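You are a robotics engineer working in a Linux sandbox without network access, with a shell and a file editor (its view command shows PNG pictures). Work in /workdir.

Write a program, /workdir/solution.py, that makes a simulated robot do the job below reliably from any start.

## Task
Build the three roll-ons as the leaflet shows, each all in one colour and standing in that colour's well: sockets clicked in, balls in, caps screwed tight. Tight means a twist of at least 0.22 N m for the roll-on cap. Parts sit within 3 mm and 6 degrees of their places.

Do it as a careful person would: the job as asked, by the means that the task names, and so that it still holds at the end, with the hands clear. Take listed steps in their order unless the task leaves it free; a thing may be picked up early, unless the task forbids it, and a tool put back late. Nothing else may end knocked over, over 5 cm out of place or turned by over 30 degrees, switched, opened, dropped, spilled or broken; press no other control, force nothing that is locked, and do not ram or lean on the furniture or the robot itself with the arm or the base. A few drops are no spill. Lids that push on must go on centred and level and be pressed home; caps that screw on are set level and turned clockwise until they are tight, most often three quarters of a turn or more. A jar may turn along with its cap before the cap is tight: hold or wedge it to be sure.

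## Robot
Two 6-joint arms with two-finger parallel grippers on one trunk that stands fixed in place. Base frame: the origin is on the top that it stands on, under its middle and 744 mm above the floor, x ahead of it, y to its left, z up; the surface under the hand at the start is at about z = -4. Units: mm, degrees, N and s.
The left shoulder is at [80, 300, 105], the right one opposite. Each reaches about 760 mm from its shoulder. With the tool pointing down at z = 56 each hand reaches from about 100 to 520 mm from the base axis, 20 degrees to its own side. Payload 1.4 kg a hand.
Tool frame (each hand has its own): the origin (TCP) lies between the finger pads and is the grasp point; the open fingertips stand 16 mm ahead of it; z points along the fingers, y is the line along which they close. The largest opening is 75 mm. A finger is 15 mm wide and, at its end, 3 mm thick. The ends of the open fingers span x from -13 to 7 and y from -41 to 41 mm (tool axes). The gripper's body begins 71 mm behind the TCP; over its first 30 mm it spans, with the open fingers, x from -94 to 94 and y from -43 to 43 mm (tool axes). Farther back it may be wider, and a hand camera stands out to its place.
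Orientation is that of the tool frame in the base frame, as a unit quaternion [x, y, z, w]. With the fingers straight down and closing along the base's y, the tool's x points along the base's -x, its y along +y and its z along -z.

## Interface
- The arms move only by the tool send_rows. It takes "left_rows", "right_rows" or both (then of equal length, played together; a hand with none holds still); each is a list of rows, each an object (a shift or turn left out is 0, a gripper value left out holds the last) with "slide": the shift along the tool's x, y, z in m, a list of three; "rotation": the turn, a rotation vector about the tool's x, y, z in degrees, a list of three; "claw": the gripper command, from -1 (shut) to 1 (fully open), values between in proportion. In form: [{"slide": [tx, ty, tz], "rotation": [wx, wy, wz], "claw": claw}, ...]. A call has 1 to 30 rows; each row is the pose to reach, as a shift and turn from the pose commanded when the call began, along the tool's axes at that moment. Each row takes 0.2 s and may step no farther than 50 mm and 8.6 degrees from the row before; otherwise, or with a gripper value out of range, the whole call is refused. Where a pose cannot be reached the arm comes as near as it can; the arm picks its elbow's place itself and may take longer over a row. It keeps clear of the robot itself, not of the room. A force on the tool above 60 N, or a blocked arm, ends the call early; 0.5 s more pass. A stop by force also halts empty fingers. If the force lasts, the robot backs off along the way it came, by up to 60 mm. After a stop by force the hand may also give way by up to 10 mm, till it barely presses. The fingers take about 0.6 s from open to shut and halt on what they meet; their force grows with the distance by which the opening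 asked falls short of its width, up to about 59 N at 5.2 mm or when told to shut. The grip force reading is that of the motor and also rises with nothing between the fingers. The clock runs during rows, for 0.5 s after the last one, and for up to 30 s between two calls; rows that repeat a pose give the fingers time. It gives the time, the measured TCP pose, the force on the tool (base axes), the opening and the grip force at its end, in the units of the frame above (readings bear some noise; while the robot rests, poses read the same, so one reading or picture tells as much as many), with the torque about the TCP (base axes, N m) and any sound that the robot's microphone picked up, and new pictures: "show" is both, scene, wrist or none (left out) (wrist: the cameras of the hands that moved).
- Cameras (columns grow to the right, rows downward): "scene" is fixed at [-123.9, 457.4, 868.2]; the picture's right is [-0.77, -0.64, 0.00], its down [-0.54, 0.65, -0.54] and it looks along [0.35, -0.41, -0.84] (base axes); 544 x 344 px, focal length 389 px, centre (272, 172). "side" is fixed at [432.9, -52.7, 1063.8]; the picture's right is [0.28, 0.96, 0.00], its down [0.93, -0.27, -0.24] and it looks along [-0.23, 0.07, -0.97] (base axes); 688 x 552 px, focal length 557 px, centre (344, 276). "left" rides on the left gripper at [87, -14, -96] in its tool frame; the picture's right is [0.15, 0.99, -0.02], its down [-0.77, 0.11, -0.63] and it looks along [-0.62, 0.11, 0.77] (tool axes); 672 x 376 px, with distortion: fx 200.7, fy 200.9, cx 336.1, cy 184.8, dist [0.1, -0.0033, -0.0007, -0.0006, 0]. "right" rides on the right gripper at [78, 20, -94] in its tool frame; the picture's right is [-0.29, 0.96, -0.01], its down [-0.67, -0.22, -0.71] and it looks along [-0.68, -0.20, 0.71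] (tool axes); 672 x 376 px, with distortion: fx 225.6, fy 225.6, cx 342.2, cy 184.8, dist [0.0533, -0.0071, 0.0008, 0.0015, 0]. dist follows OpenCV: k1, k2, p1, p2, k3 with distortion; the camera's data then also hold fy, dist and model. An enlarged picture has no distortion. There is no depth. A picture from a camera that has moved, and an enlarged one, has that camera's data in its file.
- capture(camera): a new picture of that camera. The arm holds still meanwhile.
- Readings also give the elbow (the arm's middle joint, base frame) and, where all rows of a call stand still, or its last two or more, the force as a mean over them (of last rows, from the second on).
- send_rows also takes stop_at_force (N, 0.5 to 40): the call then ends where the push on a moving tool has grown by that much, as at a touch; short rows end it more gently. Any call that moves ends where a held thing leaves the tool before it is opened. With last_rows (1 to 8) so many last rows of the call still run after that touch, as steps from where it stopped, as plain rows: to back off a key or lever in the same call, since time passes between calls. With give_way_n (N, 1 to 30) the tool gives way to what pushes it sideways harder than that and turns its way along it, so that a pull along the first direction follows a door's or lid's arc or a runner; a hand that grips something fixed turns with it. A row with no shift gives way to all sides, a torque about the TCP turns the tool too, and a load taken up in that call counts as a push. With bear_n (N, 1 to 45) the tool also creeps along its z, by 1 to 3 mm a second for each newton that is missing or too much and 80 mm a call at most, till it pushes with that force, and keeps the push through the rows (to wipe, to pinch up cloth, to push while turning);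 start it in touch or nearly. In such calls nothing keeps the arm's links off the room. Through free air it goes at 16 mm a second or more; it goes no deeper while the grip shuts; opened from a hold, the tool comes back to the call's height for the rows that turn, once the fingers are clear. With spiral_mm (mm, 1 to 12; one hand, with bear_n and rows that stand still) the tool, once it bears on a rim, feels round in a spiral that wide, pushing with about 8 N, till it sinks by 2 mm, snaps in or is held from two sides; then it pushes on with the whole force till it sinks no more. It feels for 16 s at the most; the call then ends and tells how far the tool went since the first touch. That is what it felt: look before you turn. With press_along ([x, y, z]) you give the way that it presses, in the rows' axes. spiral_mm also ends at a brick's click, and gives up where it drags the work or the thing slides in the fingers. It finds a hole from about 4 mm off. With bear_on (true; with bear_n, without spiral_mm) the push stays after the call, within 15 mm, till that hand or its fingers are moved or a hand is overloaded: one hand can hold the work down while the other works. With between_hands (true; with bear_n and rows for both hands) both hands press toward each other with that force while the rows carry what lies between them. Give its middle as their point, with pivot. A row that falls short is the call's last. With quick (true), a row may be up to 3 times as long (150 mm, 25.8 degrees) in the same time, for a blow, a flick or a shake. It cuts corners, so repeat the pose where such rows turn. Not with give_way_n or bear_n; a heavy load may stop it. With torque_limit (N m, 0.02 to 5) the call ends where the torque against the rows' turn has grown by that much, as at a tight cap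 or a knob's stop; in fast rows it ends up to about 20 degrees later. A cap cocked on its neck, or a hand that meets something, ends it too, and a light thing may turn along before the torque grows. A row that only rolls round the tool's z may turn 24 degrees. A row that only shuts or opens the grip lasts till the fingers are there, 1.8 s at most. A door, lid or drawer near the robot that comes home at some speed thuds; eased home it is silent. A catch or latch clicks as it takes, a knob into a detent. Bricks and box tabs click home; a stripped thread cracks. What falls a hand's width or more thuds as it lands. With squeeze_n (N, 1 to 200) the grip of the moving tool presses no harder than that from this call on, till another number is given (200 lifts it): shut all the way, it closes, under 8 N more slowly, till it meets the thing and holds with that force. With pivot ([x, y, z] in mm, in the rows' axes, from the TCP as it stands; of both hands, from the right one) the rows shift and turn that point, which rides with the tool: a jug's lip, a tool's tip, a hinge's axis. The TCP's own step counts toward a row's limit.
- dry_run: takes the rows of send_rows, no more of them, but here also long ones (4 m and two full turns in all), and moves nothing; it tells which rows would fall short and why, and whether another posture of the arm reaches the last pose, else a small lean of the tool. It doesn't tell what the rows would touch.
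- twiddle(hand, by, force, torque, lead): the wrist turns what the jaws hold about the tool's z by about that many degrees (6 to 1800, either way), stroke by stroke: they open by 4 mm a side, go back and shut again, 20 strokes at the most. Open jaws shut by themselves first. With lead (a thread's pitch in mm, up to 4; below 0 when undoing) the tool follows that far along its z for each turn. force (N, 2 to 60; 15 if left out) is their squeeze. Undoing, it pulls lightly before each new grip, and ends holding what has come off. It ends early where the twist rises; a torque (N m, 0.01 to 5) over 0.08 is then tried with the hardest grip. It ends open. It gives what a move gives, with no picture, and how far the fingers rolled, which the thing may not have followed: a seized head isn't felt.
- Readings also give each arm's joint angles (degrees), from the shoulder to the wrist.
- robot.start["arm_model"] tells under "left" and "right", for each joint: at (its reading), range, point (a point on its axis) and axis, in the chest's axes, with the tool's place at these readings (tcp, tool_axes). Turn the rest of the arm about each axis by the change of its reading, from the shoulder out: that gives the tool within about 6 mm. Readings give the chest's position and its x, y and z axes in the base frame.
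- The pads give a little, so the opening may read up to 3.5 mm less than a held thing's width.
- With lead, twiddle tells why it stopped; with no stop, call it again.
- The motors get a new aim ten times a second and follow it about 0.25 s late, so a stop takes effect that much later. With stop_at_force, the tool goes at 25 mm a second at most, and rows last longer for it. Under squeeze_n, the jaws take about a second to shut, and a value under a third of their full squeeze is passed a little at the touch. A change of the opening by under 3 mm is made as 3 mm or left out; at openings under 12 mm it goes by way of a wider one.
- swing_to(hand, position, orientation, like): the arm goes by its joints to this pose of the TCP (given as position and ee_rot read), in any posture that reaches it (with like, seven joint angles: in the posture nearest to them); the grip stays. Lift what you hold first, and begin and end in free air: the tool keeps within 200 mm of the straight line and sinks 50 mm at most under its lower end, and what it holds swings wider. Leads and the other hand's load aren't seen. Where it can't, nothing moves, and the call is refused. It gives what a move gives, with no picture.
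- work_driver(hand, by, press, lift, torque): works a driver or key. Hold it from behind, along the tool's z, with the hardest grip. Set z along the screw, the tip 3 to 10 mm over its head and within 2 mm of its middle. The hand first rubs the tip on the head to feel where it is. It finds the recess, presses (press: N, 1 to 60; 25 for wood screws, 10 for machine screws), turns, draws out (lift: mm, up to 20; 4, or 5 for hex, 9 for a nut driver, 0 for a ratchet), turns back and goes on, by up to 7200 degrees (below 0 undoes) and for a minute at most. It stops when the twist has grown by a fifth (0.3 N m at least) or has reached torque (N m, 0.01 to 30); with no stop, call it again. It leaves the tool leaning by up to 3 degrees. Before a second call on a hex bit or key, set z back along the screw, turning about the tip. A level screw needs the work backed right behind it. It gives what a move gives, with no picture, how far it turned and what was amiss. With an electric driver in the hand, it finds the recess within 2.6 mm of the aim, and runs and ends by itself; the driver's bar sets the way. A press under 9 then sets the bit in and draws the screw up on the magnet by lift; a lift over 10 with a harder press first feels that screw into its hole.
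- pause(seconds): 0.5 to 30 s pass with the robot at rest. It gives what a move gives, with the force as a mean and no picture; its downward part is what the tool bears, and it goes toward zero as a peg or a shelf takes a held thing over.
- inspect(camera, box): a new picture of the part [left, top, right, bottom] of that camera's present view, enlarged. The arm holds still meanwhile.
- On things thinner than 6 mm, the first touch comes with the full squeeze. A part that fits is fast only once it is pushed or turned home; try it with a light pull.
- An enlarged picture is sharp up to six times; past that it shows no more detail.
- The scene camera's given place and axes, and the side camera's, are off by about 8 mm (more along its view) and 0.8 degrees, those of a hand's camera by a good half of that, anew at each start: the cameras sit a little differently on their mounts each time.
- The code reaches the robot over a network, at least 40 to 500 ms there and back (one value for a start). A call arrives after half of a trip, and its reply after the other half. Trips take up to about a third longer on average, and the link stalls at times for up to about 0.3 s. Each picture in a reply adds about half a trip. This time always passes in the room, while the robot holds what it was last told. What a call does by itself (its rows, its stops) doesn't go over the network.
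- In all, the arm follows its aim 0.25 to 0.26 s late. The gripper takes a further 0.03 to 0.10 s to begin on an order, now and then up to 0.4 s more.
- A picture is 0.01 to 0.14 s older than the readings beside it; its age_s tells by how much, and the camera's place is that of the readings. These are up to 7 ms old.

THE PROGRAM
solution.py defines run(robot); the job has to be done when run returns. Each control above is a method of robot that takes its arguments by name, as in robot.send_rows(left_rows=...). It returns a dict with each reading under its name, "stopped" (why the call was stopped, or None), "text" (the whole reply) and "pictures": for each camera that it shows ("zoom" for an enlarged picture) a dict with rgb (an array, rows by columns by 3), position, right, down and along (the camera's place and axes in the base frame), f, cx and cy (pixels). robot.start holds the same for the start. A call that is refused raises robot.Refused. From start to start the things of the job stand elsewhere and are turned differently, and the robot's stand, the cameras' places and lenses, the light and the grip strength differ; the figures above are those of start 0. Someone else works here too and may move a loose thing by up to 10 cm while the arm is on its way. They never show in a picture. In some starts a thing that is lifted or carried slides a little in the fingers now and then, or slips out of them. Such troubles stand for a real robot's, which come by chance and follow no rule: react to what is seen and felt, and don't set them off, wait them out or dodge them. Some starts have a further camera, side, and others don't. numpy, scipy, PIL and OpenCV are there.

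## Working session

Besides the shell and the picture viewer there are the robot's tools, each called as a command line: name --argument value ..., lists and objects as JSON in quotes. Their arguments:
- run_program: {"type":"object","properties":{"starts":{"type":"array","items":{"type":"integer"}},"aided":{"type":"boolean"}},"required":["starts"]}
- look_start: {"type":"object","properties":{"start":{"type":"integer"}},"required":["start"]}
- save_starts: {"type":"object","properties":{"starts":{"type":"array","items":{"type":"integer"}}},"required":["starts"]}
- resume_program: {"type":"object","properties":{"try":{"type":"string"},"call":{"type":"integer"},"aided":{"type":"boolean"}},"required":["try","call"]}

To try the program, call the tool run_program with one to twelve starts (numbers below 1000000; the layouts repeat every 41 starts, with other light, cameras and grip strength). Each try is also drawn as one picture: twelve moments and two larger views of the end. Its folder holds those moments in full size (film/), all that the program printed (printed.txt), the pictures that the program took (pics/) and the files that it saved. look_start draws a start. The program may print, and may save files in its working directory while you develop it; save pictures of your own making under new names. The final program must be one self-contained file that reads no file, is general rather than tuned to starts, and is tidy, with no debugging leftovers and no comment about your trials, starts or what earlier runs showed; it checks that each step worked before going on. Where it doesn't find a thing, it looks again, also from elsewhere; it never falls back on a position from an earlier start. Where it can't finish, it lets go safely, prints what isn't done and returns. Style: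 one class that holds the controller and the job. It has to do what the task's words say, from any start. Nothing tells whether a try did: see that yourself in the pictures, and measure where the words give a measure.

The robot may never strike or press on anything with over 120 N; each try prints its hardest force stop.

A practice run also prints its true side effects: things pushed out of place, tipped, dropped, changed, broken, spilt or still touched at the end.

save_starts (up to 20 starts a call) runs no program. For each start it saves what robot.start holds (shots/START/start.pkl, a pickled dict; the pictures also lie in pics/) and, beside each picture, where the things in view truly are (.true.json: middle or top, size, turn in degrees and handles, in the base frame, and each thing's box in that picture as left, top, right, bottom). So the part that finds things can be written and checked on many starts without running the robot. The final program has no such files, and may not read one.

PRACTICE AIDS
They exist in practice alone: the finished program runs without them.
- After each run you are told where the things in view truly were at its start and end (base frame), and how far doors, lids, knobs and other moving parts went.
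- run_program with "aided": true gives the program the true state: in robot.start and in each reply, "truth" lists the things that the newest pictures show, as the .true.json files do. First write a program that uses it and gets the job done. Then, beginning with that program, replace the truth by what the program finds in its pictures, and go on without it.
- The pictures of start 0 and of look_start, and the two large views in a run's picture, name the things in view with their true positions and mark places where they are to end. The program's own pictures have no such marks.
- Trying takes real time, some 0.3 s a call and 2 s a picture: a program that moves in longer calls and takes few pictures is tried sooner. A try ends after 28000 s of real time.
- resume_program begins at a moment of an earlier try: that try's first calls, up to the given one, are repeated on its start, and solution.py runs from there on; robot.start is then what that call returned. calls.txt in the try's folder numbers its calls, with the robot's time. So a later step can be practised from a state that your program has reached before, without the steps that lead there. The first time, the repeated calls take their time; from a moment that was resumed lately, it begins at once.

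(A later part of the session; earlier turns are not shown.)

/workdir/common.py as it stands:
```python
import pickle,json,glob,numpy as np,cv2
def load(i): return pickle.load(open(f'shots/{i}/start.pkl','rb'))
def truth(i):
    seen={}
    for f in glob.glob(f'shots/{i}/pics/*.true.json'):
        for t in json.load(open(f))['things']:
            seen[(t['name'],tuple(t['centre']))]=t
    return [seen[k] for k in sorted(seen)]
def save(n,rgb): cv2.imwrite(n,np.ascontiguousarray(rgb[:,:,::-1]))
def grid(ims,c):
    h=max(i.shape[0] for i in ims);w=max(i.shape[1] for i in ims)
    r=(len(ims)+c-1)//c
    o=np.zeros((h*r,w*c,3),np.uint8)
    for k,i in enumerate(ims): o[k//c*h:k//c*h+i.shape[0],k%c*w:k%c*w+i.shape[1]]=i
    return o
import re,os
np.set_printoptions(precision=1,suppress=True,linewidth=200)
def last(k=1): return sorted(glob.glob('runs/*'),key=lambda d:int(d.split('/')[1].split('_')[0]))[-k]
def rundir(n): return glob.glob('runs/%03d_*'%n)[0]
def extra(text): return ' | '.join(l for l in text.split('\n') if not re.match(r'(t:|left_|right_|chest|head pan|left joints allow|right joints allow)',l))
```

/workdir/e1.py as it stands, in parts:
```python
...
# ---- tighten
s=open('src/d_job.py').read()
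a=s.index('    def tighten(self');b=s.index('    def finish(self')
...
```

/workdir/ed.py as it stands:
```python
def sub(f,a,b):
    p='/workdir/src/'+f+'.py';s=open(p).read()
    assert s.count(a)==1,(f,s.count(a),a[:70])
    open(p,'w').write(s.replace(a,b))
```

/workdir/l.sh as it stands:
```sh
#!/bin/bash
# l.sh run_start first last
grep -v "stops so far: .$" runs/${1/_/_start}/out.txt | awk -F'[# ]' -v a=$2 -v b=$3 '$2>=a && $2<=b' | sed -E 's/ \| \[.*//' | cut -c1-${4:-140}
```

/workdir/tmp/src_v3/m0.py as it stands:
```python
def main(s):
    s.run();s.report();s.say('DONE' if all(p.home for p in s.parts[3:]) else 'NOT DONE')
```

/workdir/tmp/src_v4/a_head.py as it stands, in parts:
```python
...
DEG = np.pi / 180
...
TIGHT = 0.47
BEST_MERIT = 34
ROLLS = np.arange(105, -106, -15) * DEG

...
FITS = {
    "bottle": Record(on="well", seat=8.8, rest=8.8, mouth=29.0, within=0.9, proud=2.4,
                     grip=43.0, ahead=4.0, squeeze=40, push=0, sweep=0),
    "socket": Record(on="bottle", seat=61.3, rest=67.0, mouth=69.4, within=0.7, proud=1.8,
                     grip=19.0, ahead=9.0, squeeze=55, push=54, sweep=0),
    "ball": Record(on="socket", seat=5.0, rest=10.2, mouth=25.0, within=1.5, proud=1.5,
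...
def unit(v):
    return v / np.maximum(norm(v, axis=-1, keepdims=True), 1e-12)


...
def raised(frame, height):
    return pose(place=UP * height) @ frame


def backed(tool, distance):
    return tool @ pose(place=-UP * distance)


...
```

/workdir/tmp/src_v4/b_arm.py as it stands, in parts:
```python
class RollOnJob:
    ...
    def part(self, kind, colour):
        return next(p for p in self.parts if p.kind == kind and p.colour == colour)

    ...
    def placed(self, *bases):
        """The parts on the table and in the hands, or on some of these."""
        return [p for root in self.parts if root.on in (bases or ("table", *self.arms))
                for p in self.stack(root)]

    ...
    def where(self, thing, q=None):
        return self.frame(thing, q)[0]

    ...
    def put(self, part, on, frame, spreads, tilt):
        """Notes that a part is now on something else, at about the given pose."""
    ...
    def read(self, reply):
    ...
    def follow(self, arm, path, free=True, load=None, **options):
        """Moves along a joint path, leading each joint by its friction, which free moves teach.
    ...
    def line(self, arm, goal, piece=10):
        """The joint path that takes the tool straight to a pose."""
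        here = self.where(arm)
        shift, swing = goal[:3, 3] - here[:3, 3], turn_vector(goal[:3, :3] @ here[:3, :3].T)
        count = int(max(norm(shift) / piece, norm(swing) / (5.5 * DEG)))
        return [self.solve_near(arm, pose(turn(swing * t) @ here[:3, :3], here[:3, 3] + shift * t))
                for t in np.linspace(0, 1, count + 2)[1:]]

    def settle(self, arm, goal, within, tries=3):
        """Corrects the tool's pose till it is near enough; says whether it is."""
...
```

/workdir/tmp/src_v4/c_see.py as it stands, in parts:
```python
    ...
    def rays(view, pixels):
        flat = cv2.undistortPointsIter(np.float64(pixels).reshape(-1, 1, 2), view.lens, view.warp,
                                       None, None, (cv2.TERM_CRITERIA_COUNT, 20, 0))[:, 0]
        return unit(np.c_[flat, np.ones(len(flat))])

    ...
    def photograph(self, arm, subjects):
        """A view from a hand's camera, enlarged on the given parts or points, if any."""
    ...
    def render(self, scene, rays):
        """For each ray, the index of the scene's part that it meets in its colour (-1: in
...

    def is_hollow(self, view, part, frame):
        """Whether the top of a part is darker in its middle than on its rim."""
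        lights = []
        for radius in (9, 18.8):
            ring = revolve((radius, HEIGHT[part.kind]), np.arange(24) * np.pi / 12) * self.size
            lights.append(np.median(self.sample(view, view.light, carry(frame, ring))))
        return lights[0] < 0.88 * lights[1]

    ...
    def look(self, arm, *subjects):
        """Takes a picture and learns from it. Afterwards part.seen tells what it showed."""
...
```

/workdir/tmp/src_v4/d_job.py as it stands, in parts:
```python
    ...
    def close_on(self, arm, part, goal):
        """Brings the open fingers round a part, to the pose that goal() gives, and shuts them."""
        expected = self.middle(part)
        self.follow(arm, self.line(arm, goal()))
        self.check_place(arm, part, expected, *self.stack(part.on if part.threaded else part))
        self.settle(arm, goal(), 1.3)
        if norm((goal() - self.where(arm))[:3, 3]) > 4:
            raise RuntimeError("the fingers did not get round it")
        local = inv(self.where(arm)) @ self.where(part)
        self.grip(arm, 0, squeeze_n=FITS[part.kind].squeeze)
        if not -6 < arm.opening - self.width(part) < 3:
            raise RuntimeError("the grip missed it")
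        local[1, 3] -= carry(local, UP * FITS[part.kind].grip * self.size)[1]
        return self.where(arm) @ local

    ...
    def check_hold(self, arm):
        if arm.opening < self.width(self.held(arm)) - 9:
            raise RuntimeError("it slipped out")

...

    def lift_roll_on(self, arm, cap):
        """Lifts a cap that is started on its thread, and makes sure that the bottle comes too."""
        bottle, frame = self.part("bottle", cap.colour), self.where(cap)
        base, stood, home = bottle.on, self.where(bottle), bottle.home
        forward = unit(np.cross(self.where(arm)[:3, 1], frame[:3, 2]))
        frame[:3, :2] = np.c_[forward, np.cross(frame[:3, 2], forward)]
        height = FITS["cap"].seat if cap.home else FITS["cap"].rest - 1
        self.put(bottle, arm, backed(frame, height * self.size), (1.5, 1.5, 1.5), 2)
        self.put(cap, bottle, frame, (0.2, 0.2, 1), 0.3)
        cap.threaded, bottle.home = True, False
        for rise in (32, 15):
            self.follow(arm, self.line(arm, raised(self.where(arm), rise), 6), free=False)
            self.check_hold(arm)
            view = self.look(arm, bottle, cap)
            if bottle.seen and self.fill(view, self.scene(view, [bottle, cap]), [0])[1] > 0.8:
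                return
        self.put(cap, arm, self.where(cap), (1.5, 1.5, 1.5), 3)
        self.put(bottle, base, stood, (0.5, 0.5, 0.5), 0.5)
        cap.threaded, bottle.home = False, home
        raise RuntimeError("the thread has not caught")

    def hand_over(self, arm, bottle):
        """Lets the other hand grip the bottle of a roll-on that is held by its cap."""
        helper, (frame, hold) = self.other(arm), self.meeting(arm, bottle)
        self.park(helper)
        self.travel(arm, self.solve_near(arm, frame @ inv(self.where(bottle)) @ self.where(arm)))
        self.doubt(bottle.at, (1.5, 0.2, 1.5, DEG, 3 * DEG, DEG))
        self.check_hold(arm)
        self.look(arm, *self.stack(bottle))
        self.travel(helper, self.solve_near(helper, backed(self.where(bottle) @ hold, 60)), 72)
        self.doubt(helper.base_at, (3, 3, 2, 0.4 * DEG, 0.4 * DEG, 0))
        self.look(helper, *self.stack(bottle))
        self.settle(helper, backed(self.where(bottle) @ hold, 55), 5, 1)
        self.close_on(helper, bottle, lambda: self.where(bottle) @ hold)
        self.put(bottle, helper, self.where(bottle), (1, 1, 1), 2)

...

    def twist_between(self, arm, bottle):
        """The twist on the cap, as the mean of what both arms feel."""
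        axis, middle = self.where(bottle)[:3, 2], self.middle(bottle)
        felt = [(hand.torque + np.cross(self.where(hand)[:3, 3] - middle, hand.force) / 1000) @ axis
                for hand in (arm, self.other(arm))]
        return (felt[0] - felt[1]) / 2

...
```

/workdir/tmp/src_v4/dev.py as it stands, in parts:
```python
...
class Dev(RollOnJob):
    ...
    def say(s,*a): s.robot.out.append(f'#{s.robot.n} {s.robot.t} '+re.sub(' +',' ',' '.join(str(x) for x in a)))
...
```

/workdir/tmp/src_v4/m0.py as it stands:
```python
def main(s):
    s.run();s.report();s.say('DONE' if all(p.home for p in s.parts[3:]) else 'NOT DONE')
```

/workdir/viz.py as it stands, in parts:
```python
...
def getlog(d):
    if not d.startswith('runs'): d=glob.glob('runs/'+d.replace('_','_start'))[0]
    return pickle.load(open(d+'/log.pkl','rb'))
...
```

View /workdir/tmp/a.png

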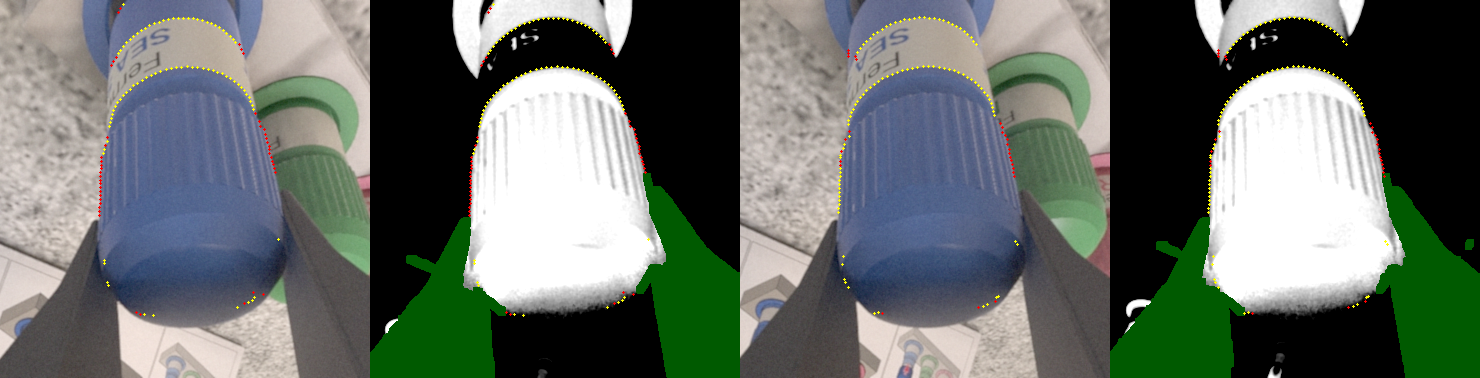

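```bash
cd /workdir && export OMP_NUM_THREADS=1 && f(){ ./l.sh $1 $2 $3 110 | cut -d' ' -f1,3- | grep -v "tq\|MARK"; echo; }; f 025_12 379 400; f 025_14 88 106; f 025_14 489 508; cat > t23.py <<'E'
from viz import *; import sys
for m in getlog(sys.argv[1])[1]:
    if int(sys.argv[2])<=m['n']<=int(sys.argv[3]): print(m['n'],m['arm'][0],'goal',m['goal']/DEG,'short',(m['goal']-m['q'])/DEG,'err',m['err'])
E
(python3 t23.py 025_12 383 388; python3 t23.py 025_14 93 97;python3 t23.py 025_14 493 498) | sed 's/  */ /g'
```

```text
#380 look r f582 pwe pbo pca
#383  twist 223 of 250 [0.8 1.8 1.3]
#385 look r f550 pbo pca
#388 ERR advance the fingers did not get round it
#393  loosen pbo held 1.3
#393 look l f353 pwe gwe bwe pbo gbo bbo gso bso wba wba pca(2) gap1.20
#393  off pca [0.1 0. 2.9] tilt 0.3
#396 look r f699 pbo(2) pca(3)
#397  twist 0 of 27 [-0.9 -1.4 -0.7]
#399 look r f556 pbo pca

#91 look r f234 bbo
#94 look r f655 bbo
#97 ERR advance the fingers did not get round it
#100 plan bbo right 51.2 [24. 0.] lean 24 
#104 look r f234 bbo

#491 look l f212 gca bca
#495 look l f690 gca
#498 ERR advance the fingers did not get round it
#501 plan gca left 56.8 [ 0. -15.] lean 0 
#505 look l f212 gca bca
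#508 look l f657 gca

383 r goal [ 62. -14.7 126.4 -9.4 89.9 -109.8] short [ 0. -0. -0.1 0.1 -0. -0. ] err [ 0.1 -0. -0.3]
384 r goal [ 61.7 -15. 127. -9.5 89.7 -109.9] short [-0.3 -0.1 0.2 0. -0.2 0.1] err [-1.1 1.5 1.2]
386 r goal [ 61.4 -15. 126.8 -9.3 89.3 -109.9] short [-0. 0.1 -0.1 -0.7 -0.3 -0. ] err [ 0. -1.4 -2.6]
387 r goal [ 61.4 -15. 126.8 -9.3 89.3 -109.9] short [ 0.2 -0.1 0.2 0.4 0.2 0.1] err [1. 0.3 2.4]
388 r goal [ 61.4 -15. 126.8 -9.3 89.3 -109.9] short [-0.2 -0. -0.4 -0. -0.3 -0.2] err [-1. 0. -3.8]
93 r goal [22.8 45.4 58.1 57.8 89.1 0.8] short [-0.1 -0.6 1.6 -0.8 -0. -0. ] err [2.4 1.4 2.7]
95 r goal [23. 45.1 58.8 57.2 89.1 0.8] short [ 0. -0.5 0.8 -0.2 -0. -0.1] err [ 2.2 0.5 -0.3]
96 r goal [23. 45.1 58.8 57.2 89.1 0.8] short [ 0. -0.1 -0.4 0.1 -0. -0.1] err [-1.3 -0.6 -2.7]
97 r goal [23. 45.1 58.8 57.2 89.1 0.8] short [-0.1 0.5 0.2 -0.4 -0. 0.3] err [-0.4 0.2 5. ]
493 l goal [-17.3 25.3 84. 62.1 89.6 -0.5] short [-0. 0.2 0.2 -0.1 0.2 -0.1] err [ 1. -0.5 2.4]
494 l goal [-17.4 27. 91.3 53.1 89.6 -0.5] short [-0.2 0.5 -0.2 0.1 -0.3 -0.1] err [ 0.1 -0.5 2.3]
496 l goal [-17.6 27. 91.2 53.1 89.7 -0.5] short [-0.1 -0.2 -0. -0.2 0.1 -0. ] err [-0.8 -1.5 -1.1]
497 l goal [-17.7 27. 91.2 53.2 89.7 -0.6] short [ 0. -0.1 0.8 0. -0. 0. ] err [4.2 1.5 3. ]
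498 l goal [-17.8 27. 91.2 53.2 89.7 -0.6] short [-0. -0.1 0.8 -0. -0. 0. ] err [3.9 1.2 2.7]
```

```bash
cd /workdir && export OMP_NUM_THREADS=1 && cat > e4.py <<'E'
from ed import sub
sub('d_job','''        self.settle(arm, goal(), 1.3)
        if norm((goal() - self.where(arm))[:3, 3]) > 4:
            raise RuntimeError("the fingers did not get round it")
''','''        for within in (1.3, 2.2, 3.0):
            self.settle(arm, goal(), within)
            if norm((goal() - self.where(arm))[:3, 3]) < within + 1.7:
                break
        else:
            raise RuntimeError("the fingers did not get round it")
''')
sub('c_see','''    def is_hollow(self, view, part, frame):''','''    def agreement(self, view, colour):
        """The share of a view in which a colour shows just where it is expected."""
        rows, columns = np.mgrid[:view.corner[1]:6, :view.corner[0]:6].reshape(2, -1)
        scene = self.scene(view, self.placed())
        alike = np.array([part.colour == colour for part, _ in scene] + [False, False])
        expected = alike[self.render(scene, self.rays(view, np.c_[columns, rows]))]
        return (expected == (view.tones[colour][rows, columns] > 0.17)).mean()

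    def is_hollow(self, view, part, frame):''')
s=open('src/d_job.py').read()
a=s.index('    def lift_roll_on(self');b=s.index('    def hand_over(self')
s=s[:a]+'''    def lift_roll_on(self, arm, cap):
        """Lifts a cap that is started on its thread, and makes sure that the bottle comes too."""
        bottle = self.part("bottle", cap.colour)
        base, stood = bottle.on, self.where(bottle)
        self.follow(arm, self.line(arm, raised(self.where(arm), 34), 6), free=False)
        self.check_hold(arm)
        view, frame = self.photograph(arm, (bottle, cap)), self.where(cap)
        if_left = self.agreement(view, cap.colour)
        forward = unit(np.cross(self.where(arm)[:3, 1], frame[:3, 2]))
        frame[:3, :2] = np.c_[forward, np.cross(frame[:3, 2], forward)]
        height = FITS["cap"].seat if cap.home else FITS["cap"].rest - 2
        self.put(bottle, arm, backed(frame, height * self.size), (1.5, 1.5, 2), 2)
        self.put(cap, bottle, frame, (0.2, 0.2, 1.5), 0.3)
        if self.agreement(view, cap.colour) < if_left:
            self.put(cap, arm, frame, (1.5, 1.5, 1.5), 3)
            self.put(bottle, base, stood, (0.5, 0.5, 0.5), 0.5)
            cap.threaded = cap.home = False
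            raise RuntimeError("the thread has not caught")
        cap.threaded, bottle.home = True, False
        self.look(arm, bottle, cap)

'''+s[b:]
open('src/d_job.py','w').write(s)
sub('dev',"    def twist_between(s","    def agreement(s,v,c):\n        t=super().agreement(v,c);s.say('  agree %.3f'%t);return t\n    def twist_between(s")
s=open('src/d_job.py').read()
s=s.replace('>= 7}','>= TRIES}').replace('>= 7:','>= TRIES:')
open('src/d_job.py','w').write(s)
sub('a_head','BEST_MERIT = 34\n','TRIES = 10\nBEST_MERIT = 34\n')
E
python3 e4.py; ./mk.sh m0.py; echo ok
```

```text
ok
```

run_program --starts '[30,31,32,33,34,35,36,38,87,49,1043,2011]'

```text
start 30: the program ran to its end; ended at 1076 s after 628 calls; force stops 0; side effects: none; picture: runs/026_start30/film.png
truly, at the start (base frame, mm): marble holder middle [328.0, 113.0, 10.0], turned -102.0 degrees; roll-on bottle middle [390.0, 380.0, 33.0], turned -14.0 degrees; roller ball middle [293.0, -171.0, 16.0], turned 159.0 degrees; roll-on bottle middle [365.0, 438.0, 33.0], turned -36.0 degrees; roller ball middle [304.0, -249.0, 16.0], turned -133.0 degrees; roll-on bottle middle [436.0, -222.0, 33.0], turned -93.0 degrees; roller ball middle [315.0, -327.0, 16.0], turned 6.0 degrees; ball socket middle [207.0, 485.0, 12.0], turned -33.0 degrees; roll-on cap middle [306.0, 533.0, 22.0], turned 70.0 degrees; ball socket middle [266.0, 346.0, 12.0], turned -89.0 degrees; roll-on cap middle [418.0, -135.0, 22.0], turned 61.0 degrees; ball socket middle [242.0, 420.0, 12.0], turned 133.0 degrees; roll-on cap middle [448.0, -300.0, 22.0], turned -57.0 degrees; parts tray middle [361.0, -241.0, 3.0], turned -82.0 degrees; parts tray middle [291.0, 435.0, 3.0], turned -74.0 degrees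; roll-on set leaflet middle [634.0, 128.0, 129.0], turned -82.0 degrees
truly, at the end (base frame, mm): marble holder middle [327.0, 113.0, 10.0], turned -102.0 degrees; roll-on bottle middle [343.0, 185.0, 37.0], turned 53.0 degrees; roller ball middle [343.0, 185.0, 81.0], turned -147.0 degrees; roll-on bottle middle [327.0, 113.0, 37.0], turned -73.0 degrees; roller ball middle [327.0, 113.0, 80.0], turned -63.0 degrees; roll-on bottle middle [312.0, 40.0, 37.0], turned -50.0 degrees; roller ball middle [312.0, 40.0, 80.0], turned 66.0 degrees; ball socket middle [343.0, 185.0, 73.0], turned -79.0 degrees; roll-on cap middle [343.0, 185.0, 79.0], turned 148.0 degrees; ball socket middle [327.0, 113.0, 73.0], turned -115.0 degrees; roll-on cap middle [327.0, 113.0, 79.0], turned -138.0 degrees; ball socket middle [312.0, 40.0, 73.0], turned 54.0 degrees; roll-on cap middle [312.0, 40.0, 79.0], turned 118.0 degrees; parts tray middle [291.0, 435.0, 3.0], turned -74.0 degrees; parts tray middle [361.0, -241.0, 3.0], turned -82.0 degrees

start 31: the program ran to its end; ended at 1008 s after 628 calls; force stops 0; side effects: none; picture: runs/026_start31/film.png
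truly, at the start (base frame, mm): marble holder middle [365.0, 24.0, 5.0], turned 136.0 degrees; roll-on bottle middle [426.0, 256.0, 29.0], turned 167.0 degrees; roller ball middle [239.0, -209.0, 11.0], turned -125.0 degrees; roll-on bottle middle [431.0, 328.0, 29.0], turned -165.0 degrees; roller ball middle [232.0, -289.0, 11.0], turned 165.0 degrees; roll-on bottle middle [424.0, 438.0, 29.0], turned 30.0 degrees; roller ball middle [200.0, -359.0, 11.0], turned -132.0 degrees; ball socket middle [283.0, 290.0, 7.0], turned 173.0 degrees; roll-on cap middle [349.0, -391.0, 18.0], turned -24.0 degrees; ball socket middle [267.0, 441.0, 7.0], turned -135.0 degrees; roll-on cap middle [357.0, -316.0, 18.0], turned 70.0 degrees; ball socket middle [276.0, 366.0, 7.0], turned 167.0 degrees; roll-on cap middle [376.0, -231.0, 18.0], turned -174.0 degrees; parts tray middle [348.0, 356.0, -3.0], turned -97.0 degrees; parts tray middle [294.0, -294.0, -3.0], turned -95.0 degrees; roll-on set leaflet middle [617.0, -20.0, 123.0], turned -96.0 degrees
truly, at the end (base frame, mm): marble holder middle [364.0, 24.0, 5.0], turned 136.0 degrees; roll-on bottle middle [422.0, -32.0, 33.0], turned -41.0 degrees; roller ball middle [308.0, 80.0, 80.0], turned -49.0 degrees; roll-on bottle middle [364.0, 24.0, 33.0], turned -81.0 degrees; roller ball middle [365.0, 24.0, 80.0], turned 23.0 degrees; roll-on bottle middle [308.0, 80.0, 33.0], turned 31.0 degrees; roller ball middle [421.0, -32.0, 80.0], turned 9.0 degrees; ball socket middle [421.0, -32.0, 72.0], turned 140.0 degrees; roll-on cap middle [422.0, -32.0, 79.0], turned -136.0 degrees; ball socket middle [364.0, 24.0, 72.0], turned -81.0 degrees; roll-on cap middle [364.0, 24.0, 79.0], turned -25.0 degrees; ball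 socket middle [308.0, 80.0, 72.0], turned 156.0 degrees; roll-on cap middle [308.0, 80.0, 79.0], turned 51.0 degrees; parts tray middle [294.0, -294.0, -3.0], turned -95.0 degrees; parts tray middle [348.0, 356.0, -3.0], turned -97.0 degrees

start 32: the program ran to its end; ended at 1083 s after 637 calls; force stops 0; side effects: none; picture: runs/026_start32/film.png
truly, at the start (base frame, mm): marble holder middle [344.0, -26.0, 13.0], turned 148.0 degrees; roll-on bottle middle [371.0, 149.0, 36.0], turned -1.0 degrees; roller ball middle [254.0, -250.0, 19.0], turned 125.0 degrees; roll-on bottle middle [380.0, -251.0, 36.0], turned 178.0 degrees; roller ball middle [243.0, -325.0, 19.0], turned 131.0 degrees; roll-on bottle middle [344.0, -340.0, 36.0], turned -160.0 degrees; roller ball middle [232.0, -400.0, 19.0], turned -132.0 degrees; ball socket middle [246.0, 212.0, 15.0], turned 154.0 degrees; roll-on cap middle [400.0, 218.0, 26.0], turned -167.0 degrees; ball socket middle [274.0, 289.0, 15.0], turned 68.0 degrees; roll-on cap middle [335.0, -406.0, 26.0], turned 118.0 degrees; ball socket middle [311.0, 349.0, 15.0], turned 57.0 degrees; roll-on cap middle [433.0, 284.0, 26.0], turned 94.0 degrees; parts tray middle [328.0, 250.0, 6.0], turned -112.0 degrees; parts tray middle [304.0, -334.0, 6.0], turned -98.0 degrees; roll-on set leaflet middle [651.0, -35.0, 132.0], turned -95.0 degrees
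truly, at the end (base frame, mm): marble holder middle [345.0, -28.0, 13.0], turned 148.0 degrees; roll-on bottle middle [410.0, -69.0, 41.0], turned -32.0 degrees; roller ball middle [280.0, 13.0, 86.0], turned 164.0 degrees; roll-on bottle middle [345.0, -27.0, 41.0], turned -162.0 degrees; roller ball middle [410.0, -69.0, 86.0], turned -124.0 degrees; roll-on bottle middle [280.0, 13.0, 41.0], turned -129.0 degrees; roller ball middle [345.0, -27.0, 86.0], turned -4.0 degrees; ball socket middle [410.0, -69.0, 78.0], turned 136.0 degrees; roll-on cap middle [410.0, -69.0, 85.0], turned 26.0 degrees; ball socket middle [345.0, -27.0, 78.0], turned 46.0 degrees; roll-on cap middle [345.0, -27.0, 85.0], turned 32.0 degrees; ball socket middle [280.0, 13.0, 78.0], turned 6.0 degrees; roll-on cap middle [280.0, 13.0, 85.0], turned -63.0 degrees; parts tray middle [304.0, -334.0, 6.0], turned -98.0 degrees; parts tray middle [328.0, 250.0, 6.0], turned -112.0 degrees

start 33: the program ran to its end; ended at 1033 s after 622 calls; force stops 0; side effects: none; picture: runs/026_start33/film.png
truly, at the start (base frame, mm): marble holder middle [388.0, 69.0, 14.0], turned -179.0 degrees; roll-on bottle middle [363.0, 477.0, 39.0], turned 16.0 degrees; roller ball middle [284.0, -183.0, 21.0], turned -136.0 degrees; roll-on bottle middle [387.0, 275.0, 39.0], turned -111.0 degrees; roller ball middle [289.0, -267.0, 21.0], turned -128.0 degrees; roll-on bottle middle [422.0, -330.0, 39.0], turned 70.0 degrees; roller ball middle [293.0, -352.0, 21.0], turned 157.0 degrees; ball socket middle [273.0, 457.0, 17.0], turned -100.0 degrees; roll-on cap middle [366.0, 380.0, 28.0], turned 125.0 degrees; ball socket middle [261.0, 288.0, 17.0], turned -131.0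 degrees; roll-on cap middle [428.0, -261.0, 28.0], turned 108.0 degrees; ball socket middle [230.0, 385.0, 17.0], turned 17.0 degrees; roll-on cap middle [418.0, -151.0, 28.0], turned -145.0 degrees; parts tray middle [349.0, -264.0, 7.0], turned -87.0 degrees; parts tray middle [313.0, 369.0, 7.0], turned -88.0 degrees; roll-on set leaflet middle [615.0, 17.0, 132.0], turned -86.0 degrees
truly, at the end (base frame, mm): marble holder middle [388.0, 69.0, 14.0], turned -179.0 degrees; roll-on bottle middle [468.0, 72.0, 43.0], turned -114.0 degrees; roller ball middle [308.0, 66.0, 90.0], turned -45.0 degrees; roll-on bottle middle [389.0, 69.0, 43.0], turned -107.0 degrees; roller ball middle [389.0, 69.0, 90.0], turned -65.0 degrees; roll-on bottle middle [308.0, 66.0, 43.0], turned -39.0 degrees; roller ball middle [468.0, 72.0, 90.0], turned -114.0 degrees; roll-on cap middle [468.0, 72.0, 88.0], turned -70.0 degrees; ball socket middle [389.0, 69.0, 81.0], turned -158.0 degrees; roll-on cap middle [389.0, 69.0, 88.0], turned -16.0 degrees; roll-on cap middle [308.0, 66.0, 88.0], turned 83.0 degrees; parts tray middle [313.0, 369.0, 7.0], turned -88.0 degrees; parts tray middle [349.0, -264.0, 7.0], turned -87.0 degrees

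start 34: the program ran to its end; ended at 1006 s after 662 calls; force stops 0; side effects: none; picture: runs/026_start34/film.png
truly, at the start (base frame, mm): marble holder middle [409.0, 10.0, 8.0], turned 90.0 degrees; roll-on bottle middle [434.0, 442.0, 30.0], turned 44.0 degrees; roller ball middle [269.0, -231.0, 14.0], turned -25.0 degrees; roll-on bottle middle [401.0, -220.0, 30.0], turned -108.0 degrees; roller ball middle [269.0, -314.0, 14.0], turned 172.0 degrees; roll-on bottle middle [398.0, -297.0, 30.0], turned 77.0 degrees; roller ball middle [270.0, -397.0, 14.0], turned -41.0 degrees; ball socket middle [291.0, 286.0, 11.0], turned 14.0 degrees; roll-on cap middle [452.0, 268.0, 21.0], turned 69.0 degrees; ball socket middle [292.0, 366.0, 11.0], turned -32.0 degrees; roll-on cap middle [375.0, -404.0, 21.0], turned -30.0 degrees; ball socket middle [351.0, 452.0, 11.0], turned 140.0 degrees; roll-on cap middle [467.0, 339.0, 21.0], turned 3.0 degrees; parts tray middle [380.0, 358.0, 2.0], turned -98.0 degrees; parts tray middle [334.0, -313.0, 2.0], turned -89.0 degrees; roll-on set leaflet middle [658.0, 55.0, 128.0], turned -95.0 degrees
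truly, at the end (base frame, mm): marble holder middle [409.0, 9.0, 8.0], turned 91.0 degrees; roll-on bottle middle [410.0, -63.0, 34.0], turned 13.0 degrees; roller ball middle [409.0, 81.0, 77.0], turned 58.0 degrees; roll-on bottle middle [409.0, 9.0, 34.0], turned -16.0 degrees; roller ball middle [409.0, 9.0, 77.0], turned -124.0 degrees; roll-on bottle middle [409.0, 81.0, 34.0], turned 179.0 degrees; roller ball middle [410.0, -63.0, 77.0], turned 51.0 degrees; ball socket middle [410.0, -63.0, 69.0], turned -1.0 degrees; roll-on cap middle [410.0, -63.0, 75.0], turned -153.0 degrees; ball socket middle [409.0, 9.0, 69.0], turned -68.0 degrees; roll-on cap middle [409.0, 9.0, 75.0], turned -94.0 degrees; roll-on cap middle [409.0, 81.0, 75.0], turned 147.0 degrees; parts tray middle [334.0, -313.0, 2.0], turned -89.0 degrees; parts tray middle [380.0, 358.0, 2.0], turned -98.0 degrees

start 35: the program ran to its end; ended at 1070 s after 675 calls; force stops 0; side effects: none; picture: runs/026_start35/film.png
truly, at the start (base frame, mm): marble holder middle [323.0, 44.0, 11.0], turned -16.0 degrees; roll-on bottle middle [453.0, 298.0, 35.0], turned -53.0 degrees; roller ball middle [220.0, -213.0, 17.0], turned 11.0 degrees; roll-on bottle middle [419.0, 243.0, 35.0], turned -31.0 degrees; roller ball middle [256.0, -294.0, 17.0], turned 79.0 degrees; roll-on bottle middle [442.0, 372.0, 35.0], turned -44.0 degrees; roller ball middle [266.0, -373.0, 17.0], turned 84.0 degrees; ball socket middle [300.0, 229.0, 13.0], turned -58.0 degrees; roll-on cap middle [373.0, -382.0, 24.0], turned 24.0 degrees; ball socket middle [291.0, 401.0, 13.0], turned 58.0 degrees; roll-on cap middle [398.0, -264.0, 24.0], turned 40.0 degrees; ball socket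 middle [289.0, 337.0, 13.0], turned -35.0 degrees; roll-on cap middle [351.0, -202.0, 24.0], turned -105.0 degrees; parts tray middle [370.0, 315.0, 3.0], turned -96.0 degrees; parts tray middle [316.0, -287.0, 3.0], turned -83.0 degrees; roll-on set leaflet middle [645.0, 25.0, 128.0], turned -90.0 degrees
truly, at the end (base frame, mm): marble holder middle [322.0, 45.0, 11.0], turned -16.0 degrees; roll-on bottle middle [245.0, 66.0, 39.0], turned -157.0 degrees; roller ball middle [399.0, 23.0, 86.0], turned 117.0 degrees; roll-on bottle middle [322.0, 45.0, 39.0], turned -81.0 degrees; roll-on bottle middle [399.0, 23.0, 39.0], turned -31.0 degrees; roller ball middle [245.0, 66.0, 86.0], turned -155.0 degrees; ball socket middle [245.0, 66.0, 78.0], turned -55.0 degrees; roll-on cap middle [245.0, 66.0, 85.0], turned 24.0 degrees; ball socket middle [322.0, 45.0, 78.0], turned -24.0 degrees; roll-on cap middle [322.0, 45.0, 85.0], turned -13.0 degrees; ball socket middle [399.0, 23.0, 78.0], turned -21.0 degrees; roll-on cap middle [399.0, 23.0, 85.0], turned -180.0 degrees; parts tray middle [316.0, -287.0, 3.0], turned -83.0 degrees; parts tray middle [370.0, 315.0, 3.0], turned -96.0 degrees

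start 36: the program ran to its end; ended at 983 s after 659 calls; force stops 0; side effects: none; picture: runs/026_start36/film.png
truly, at the start (base frame, mm): marble holder middle [345.0, -4.0, 12.0], turned 85.0 degrees; roll-on bottle middle [360.0, 270.0, 35.0], turned 170.0 degrees; roller ball middle [234.0, -227.0, 18.0], turned -36.0 degrees; roll-on bottle middle [337.0, -393.0, 35.0], turned 119.0 degrees; roller ball middle [236.0, -309.0, 18.0], turned -4.0 degrees; roll-on bottle middle [381.0, -289.0, 35.0], turned 70.0 degrees; roller ball middle [247.0, -364.0, 18.0], turned 169.0 degrees; ball socket middle [209.0, 358.0, 14.0], turned 40.0 degrees; roll-on cap middle [349.0, 210.0, 25.0], turned 142.0 degrees; ball socket middle [224.0, 286.0, 14.0], turned 29.0 degrees; roll-on cap middle [329.0, 362.0, 25.0], turned -53.0 degrees; ball socket middle [226.0, 197.0, 14.0], turned 53.0 degrees; roll-on cap middle [375.0, -223.0, 25.0], turned -104.0 degrees; parts tray middle [298.0, -307.0, 6.0], turned -89.0 degrees; parts tray middle [273.0, 287.0, 6.0], turned -91.0 degrees; roll-on set leaflet middle [540.0, -1.0, 131.0], turned -89.0 degrees
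truly, at the end (base frame, mm): marble holder middle [343.0, -3.0, 12.0], turned 85.0 degrees; roll-on bottle middle [337.0, -77.0, 38.0], turned -4.0 degrees; roll-on bottle middle [343.0, -4.0, 38.0], turned -110.0 degrees; roller ball middle [343.0, -3.0, 82.0], turned 142.0 degrees; roll-on bottle middle [349.0, 70.0, 38.0], turned -175.0 degrees; roller ball middle [337.0, -77.0, 82.0], turned -78.0 degrees; ball socket middle [337.0, -77.0, 74.0], turned -39.0 degrees; roll-on cap middle [337.0, -77.0, 80.0], turned 84.0 degrees; ball socket middle [343.0, -4.0, 74.0], turned 10.0 degrees; roll-on cap middle [343.0, -4.0, 80.0], turned -153.0 degrees; ball socket middle [349.0, 70.0, 74.0], turned 51.0 degrees; roll-on cap middle [349.0, 70.0, 80.0], turned -93.0 degrees; parts tray middle [273.0, 287.0, 6.0], turned -91.0 degrees; parts tray middle [298.0, -307.0, 6.0], turned -89.0 degrees; roll-on set leaflet middle [540.0, -1.0, 131.0], turned -89.0 degrees

start 38: the program ran to its end; ended at 1082 s after 643 calls; force stops 0; side effects: none; picture: runs/026_start38/film.png
truly, at the start (base frame, mm): marble holder middle [332.0, -66.0, 6.0], turned -165.0 degrees; roll-on bottle middle [334.0, 437.0, 28.0], turned 54.0 degrees; roller ball middle [208.0, -226.0, 12.0], turned 73.0 degrees; roll-on bottle middle [372.0, 288.0, 28.0], turned 160.0 degrees; roller ball middle [212.0, -302.0, 12.0], turned -103.0 degrees; roll-on bottle middle [370.0, 379.0, 28.0], turned 63.0 degrees; roller ball middle [216.0, -378.0, 12.0], turned -129.0 degrees; ball socket middle [255.0, 342.0, 9.0], turned 91.0 degrees; roll-on cap middle [341.0, -383.0, 19.0], turned 21.0 degrees; ball socket middle [230.0, 406.0, 9.0], turned 20.0 degrees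; roll-on cap middle [351.0, -204.0, 19.0], turned 140.0 degrees; ball socket middle [269.0, 274.0, 9.0], turned 49.0 degrees; roll-on cap middle [349.0, -286.0, 19.0], turned -125.0 degrees; parts tray middle [315.0, 343.0, 1.0], turned -76.0 degrees; parts tray middle [272.0, -299.0, 1.0], turned -87.0 degrees; roll-on set leaflet middle [570.0, -26.0, 126.0], turned -85.0 degrees
truly, at the end (base frame, mm): marble holder middle [332.0, -67.0, 6.0], turned -165.0 degrees; roll-on bottle middle [400.0, -49.0, 32.0], turned -148.0 degrees; roller ball middle [264.0, -85.0, 73.0], turned 173.0 degrees; roll-on bottle middle [331.0, -66.0, 32.0], turned -98.0 degrees; roller ball middle [400.0, -49.0, 74.0], turned 16.0 degrees; roll-on bottle middle [264.0, -85.0, 32.0], turned -9.0 degrees; roller ball middle [331.0, -66.0, 73.0], turned 32.0 degrees; roll-on cap middle [400.0, -49.0, 72.0], turned -65.0 degrees; ball socket middle [331.0, -66.0, 66.0], turned 87.0 degrees; roll-on cap middle [331.0, -66.0, 72.0], turned 22.0 degrees; ball socket middle [264.0, -85.0, 66.0], turned 104.0 degrees; roll-on cap middle [264.0, -85.0, 72.0], turned 123.0 degrees; parts tray middle [272.0, -299.0, 1.0], turned -87.0 degrees; parts tray middle [315.0, 343.0, 1.0], turned -76.0 degrees

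start 87: the program ran to its end; ended at 1102 s after 692 calls; force stops 0; side effects: none; picture: runs/026_start87/film.png
truly, at the start (base frame, mm): marble holder middle [341.0, -21.0, 13.0], turned 95.0 degrees; roll-on bottle middle [363.0, 214.0, 38.0], turned -3.0 degrees; roller ball middle [312.0, -259.0, 20.0], turned 29.0 degrees; roll-on bottle middle [449.0, -322.0, 38.0], turned -147.0 degrees; roller ball middle [327.0, -335.0, 20.0], turned -22.0 degrees; roll-on bottle middle [449.0, -381.0, 38.0], turned -178.0 degrees; roller ball middle [342.0, -411.0, 20.0], turned -71.0 degrees; ball socket middle [276.0, 207.0, 15.0], turned -83.0 degrees; roll-on cap middle [353.0, 364.0, 27.0], turned 103.0 degrees; ball socket middle [227.0, 366.0, 15.0], turned 126.0 degrees; roll-on cap middle [416.0, -220.0, 27.0], turned 14.0 degrees; ball socket middle [230.0, 300.0, 15.0], turned -88.0 degrees; roll-on cap middle [360.0, 291.0, 27.0], turned -96.0 degrees; parts tray middle [384.0, -324.0, 6.0], turned -79.0 degrees; parts tray middle [307.0, 293.0, 6.0], turned -83.0 degrees; roll-on set leaflet middle [641.0, -36.0, 131.0], turned -85.0 degrees
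truly, at the end (base frame, mm): marble holder middle [340.0, -19.0, 13.0], turned 95.0 degrees; roll-on bottle middle [347.0, -101.0, 42.0], turned 28.0 degrees; roller ball middle [347.0, -101.0, 90.0], turned 93.0 degrees; roll-on bottle middle [340.0, -18.0, 42.0], turned -152.0 degrees; roll-on bottle middle [335.0, 62.0, 42.0], turned -61.0 degrees; roller ball middle [335.0, 62.0, 90.0], turned 54.0 degrees; ball socket middle [347.0, -101.0, 81.0], turned -74.0 degrees; roll-on cap middle [347.0, -101.0, 88.0], turned 113.0 degrees; ball socket middle [340.0, -18.0, 81.0], turned 47.0 degrees; roll-on cap middle [340.0, -18.0, 88.0], turned -159.0 degrees; ball socket middle [335.0, 62.0, 81.0], turned -106.0 degrees; roll-on cap middle [335.0, 62.0, 88.0], turned -25.0 degrees; parts tray middle [307.0, 293.0, 6.0], turned -83.0 degrees; parts tray middle [384.0, -323.0, 6.0], turned -79.0 degrees

start 49: the program ran to its end; ended at 1119 s after 626 calls; force stops 0; side effects: none; picture: runs/026_start49/film.png
truly, at the start (base frame, mm): marble holder middle [325.0, 18.0, 9.0], turned 65.0 degrees; roll-on bottle middle [371.0, 325.0, 33.0], turned 43.0 degrees; roller ball middle [250.0, -205.0, 15.0], turned 48.0 degrees; roll-on bottle middle [377.0, 396.0, 33.0], turned -55.0 degrees; roller ball middle [247.0, -287.0, 15.0], turned 94.0 degrees; roll-on bottle middle [343.0, -363.0, 33.0], turned -46.0 degrees; roller ball middle [244.0, -369.0, 15.0], turned 107.0 degrees; ball socket middle [257.0, 366.0, 10.0], turned -76.0 degrees; roll-on cap middle [384.0, -209.0, 22.0], turned -128.0 degrees; ball socket middle [253.0, 268.0, 10.0], turned -119.0 degrees; roll-on cap middle [349.0, -303.0, 22.0], turned -153.0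 degrees; ball socket middle [261.0, 447.0, 10.0], turned 100.0 degrees; roll-on cap middle [364.0, 258.0, 22.0], turned 95.0 degrees; parts tray middle [313.0, 346.0, 1.0], turned -96.0 degrees; parts tray middle [302.0, -289.0, 1.0], turned -92.0 degrees; roll-on set leaflet middle [619.0, -40.0, 126.0], turned -92.0 degrees
truly, at the end (base frame, mm): marble holder middle [325.0, 18.0, 9.0], turned 64.0 degrees; roll-on bottle middle [291.0, -56.0, 37.0], turned 43.0 degrees; roller ball middle [360.0, 92.0, 86.0], turned 78.0 degrees; roll-on bottle middle [324.0, 18.0, 37.0], turned -49.0 degrees; roller ball middle [325.0, 18.0, 86.0], turned -149.0 degrees; roll-on bottle middle [360.0, 92.0, 37.0], turned 82.0 degrees; roller ball middle [291.0, -56.0, 86.0], turned -155.0 degrees; ball socket middle [291.0, -56.0, 77.0], turned -151.0 degrees; roll-on cap middle [291.0, -56.0, 84.0], turned 127.0 degrees; ball socket middle [324.0, 18.0, 77.0], turned -102.0 degrees; roll-on cap middle [324.0, 18.0, 84.0], turned 115.0 degrees; ball socket middle [360.0, 92.0, 77.0], turned 34.0 degrees; roll-on cap middle [360.0, 92.0, 84.0], turned -34.0 degrees; parts tray middle [302.0, -289.0, 1.0], turned -92.0 degrees; parts tray middle [313.0, 346.0, 1.0], turned -96.0 degrees

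start 1043: the program ran to its end; ended at 1043 s after 686 calls; force stops 0; side effects: none; picture: runs/026_start1043/film.png
truly, at the start (base frame, mm): marble holder middle [353.0, 105.0, 11.0], turned 6.0 degrees; roll-on bottle middle [407.0, 383.0, 34.0], turned -60.0 degrees; roller ball middle [304.0, -117.0, 17.0], turned -97.0 degrees; roll-on bottle middle [426.0, 248.0, 34.0], turned -69.0 degrees; roller ball middle [298.0, -193.0, 17.0], turned 73.0 degrees; roll-on bottle middle [417.0, 315.0, 34.0], turned 122.0 degrees; roller ball middle [292.0, -268.0, 17.0], turned 82.0 degrees; ball socket middle [296.0, 365.0, 13.0], turned -96.0 degrees; roll-on cap middle [434.0, -120.0, 23.0], turned 86.0 degrees; ball socket middle [295.0, 259.0, 13.0], turned -89.0 degrees; roll-on cap middle [426.0, -211.0, 23.0], turned 126.0 degrees; ball socket middle [308.0, 315.0, 13.0], turned -148.0 degrees; roll-on cap middle [396.0, -294.0, 23.0], turned 98.0 degrees; parts tray middle [368.0, 317.0, 3.0], turned -88.0 degrees; parts tray middle [358.0, -197.0, 3.0], turned -94.0 degrees; roll-on set leaflet middle [665.0, 110.0, 129.0], turned -90.0 degrees
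truly, at the end (base frame, mm): marble holder middle [353.0, 105.0, 11.0], turned 6.0 degrees; roll-on bottle middle [276.0, 98.0, 38.0], turned -144.0 degrees; roller ball middle [276.0, 97.0, 84.0], turned -54.0 degrees; roll-on bottle middle [352.0, 105.0, 38.0], turned 31.0 degrees; roller ball middle [352.0, 105.0, 84.0], turned 170.0 degrees; roll-on bottle middle [429.0, 113.0, 38.0], turned 177.0 degrees; roller ball middle [429.0, 114.0, 85.0], turned -162.0 degrees; ball socket middle [276.0, 98.0, 76.0], turned 178.0 degrees; roll-on cap middle [276.0, 98.0, 82.0], turned 18.0 degrees; ball socket middle [352.0, 105.0, 76.0], turned -1.0 degrees; roll-on cap middle [352.0, 105.0, 82.0], turned 63.0 degrees; ball socket middle [429.0, 113.0, 76.0], turned -49.0 degrees; roll-on cap middle [429.0, 113.0, 82.0], turned 47.0 degrees; parts tray middle [368.0, 317.0, 3.0], turned -88.0 degrees; parts tray middle [358.0, -197.0, 3.0], turned -94.0 degrees

start 2011: the program ran to its end; ended at 938 s after 602 calls; force stops 0; side effects: none; picture: runs/026_start2011/film.png
truly, at the start (base frame, mm): marble holder middle [395.0, -84.0, 10.0], turned 94.0 degrees; roll-on bottle middle [451.0, -472.0, 34.0], turned 70.0 degrees; roller ball middle [304.0, -329.0, 16.0], turned -24.0 degrees; roll-on bottle middle [328.0, 325.0, 34.0], turned -152.0 degrees; roller ball middle [346.0, -397.0, 16.0], turned 53.0 degrees; roll-on bottle middle [410.0, 170.0, 34.0], turned -101.0 degrees; roller ball middle [361.0, -484.0, 16.0], turned -163.0 degrees; ball socket middle [251.0, 219.0, 11.0], turned 168.0 degrees; roll-on cap middle [417.0, -395.0, 23.0], turned -86.0 degrees; ball socket middle [228.0, 294.0, 11.0], turned 4.0 degrees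; roll-on cap middle [382.0, 258.0, 23.0], turned -45.0 degrees; ball socket middle [302.0, 141.0, 11.0], turned -33.0 degrees; roll-on cap middle [399.0, -312.0, 23.0], turned -175.0 degrees; parts tray middle [317.0, 229.0, 1.0], turned -73.0 degrees; parts tray middle [374.0, -393.0, 1.0], turned -78.0 degrees; roll-on set leaflet middle [678.0, -108.0, 127.0], turned -88.0 degrees
truly, at the end (base frame, mm): marble holder middle [395.0, -84.0, 10.0], turned 94.0 degrees; roll-on bottle middle [401.0, -166.0, 39.0], turned -133.0 degrees; roll-on bottle middle [395.0, -83.0, 39.0], turned -156.0 degrees; roller ball middle [389.0, -2.0, 87.0], turned 121.0 degrees; roll-on bottle middle [389.0, -2.0, 39.0], turned -115.0 degrees; roller ball middle [401.0, -166.0, 87.0], turned -43.0 degrees; ball socket middle [401.0, -166.0, 79.0], turned -130.0 degrees; roll-on cap middle [401.0, -166.0, 86.0], turned -96.0 degrees; ball socket middle [395.0, -83.0, 79.0], turned -53.0 degrees; roll-on cap middle [395.0, -83.0, 86.0], turned 169.0 degrees; ball socket middle [389.0, -2.0, 79.0], turned -29.0 degrees; roll-on cap middle [389.0, -2.0, 86.0], turned 139.0 degrees; parts tray middle [317.0, 229.0, 1.0], turned -73.0 degrees; parts tray middle [374.0, -393.0, 1.0], turned -78.0 degrees
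```

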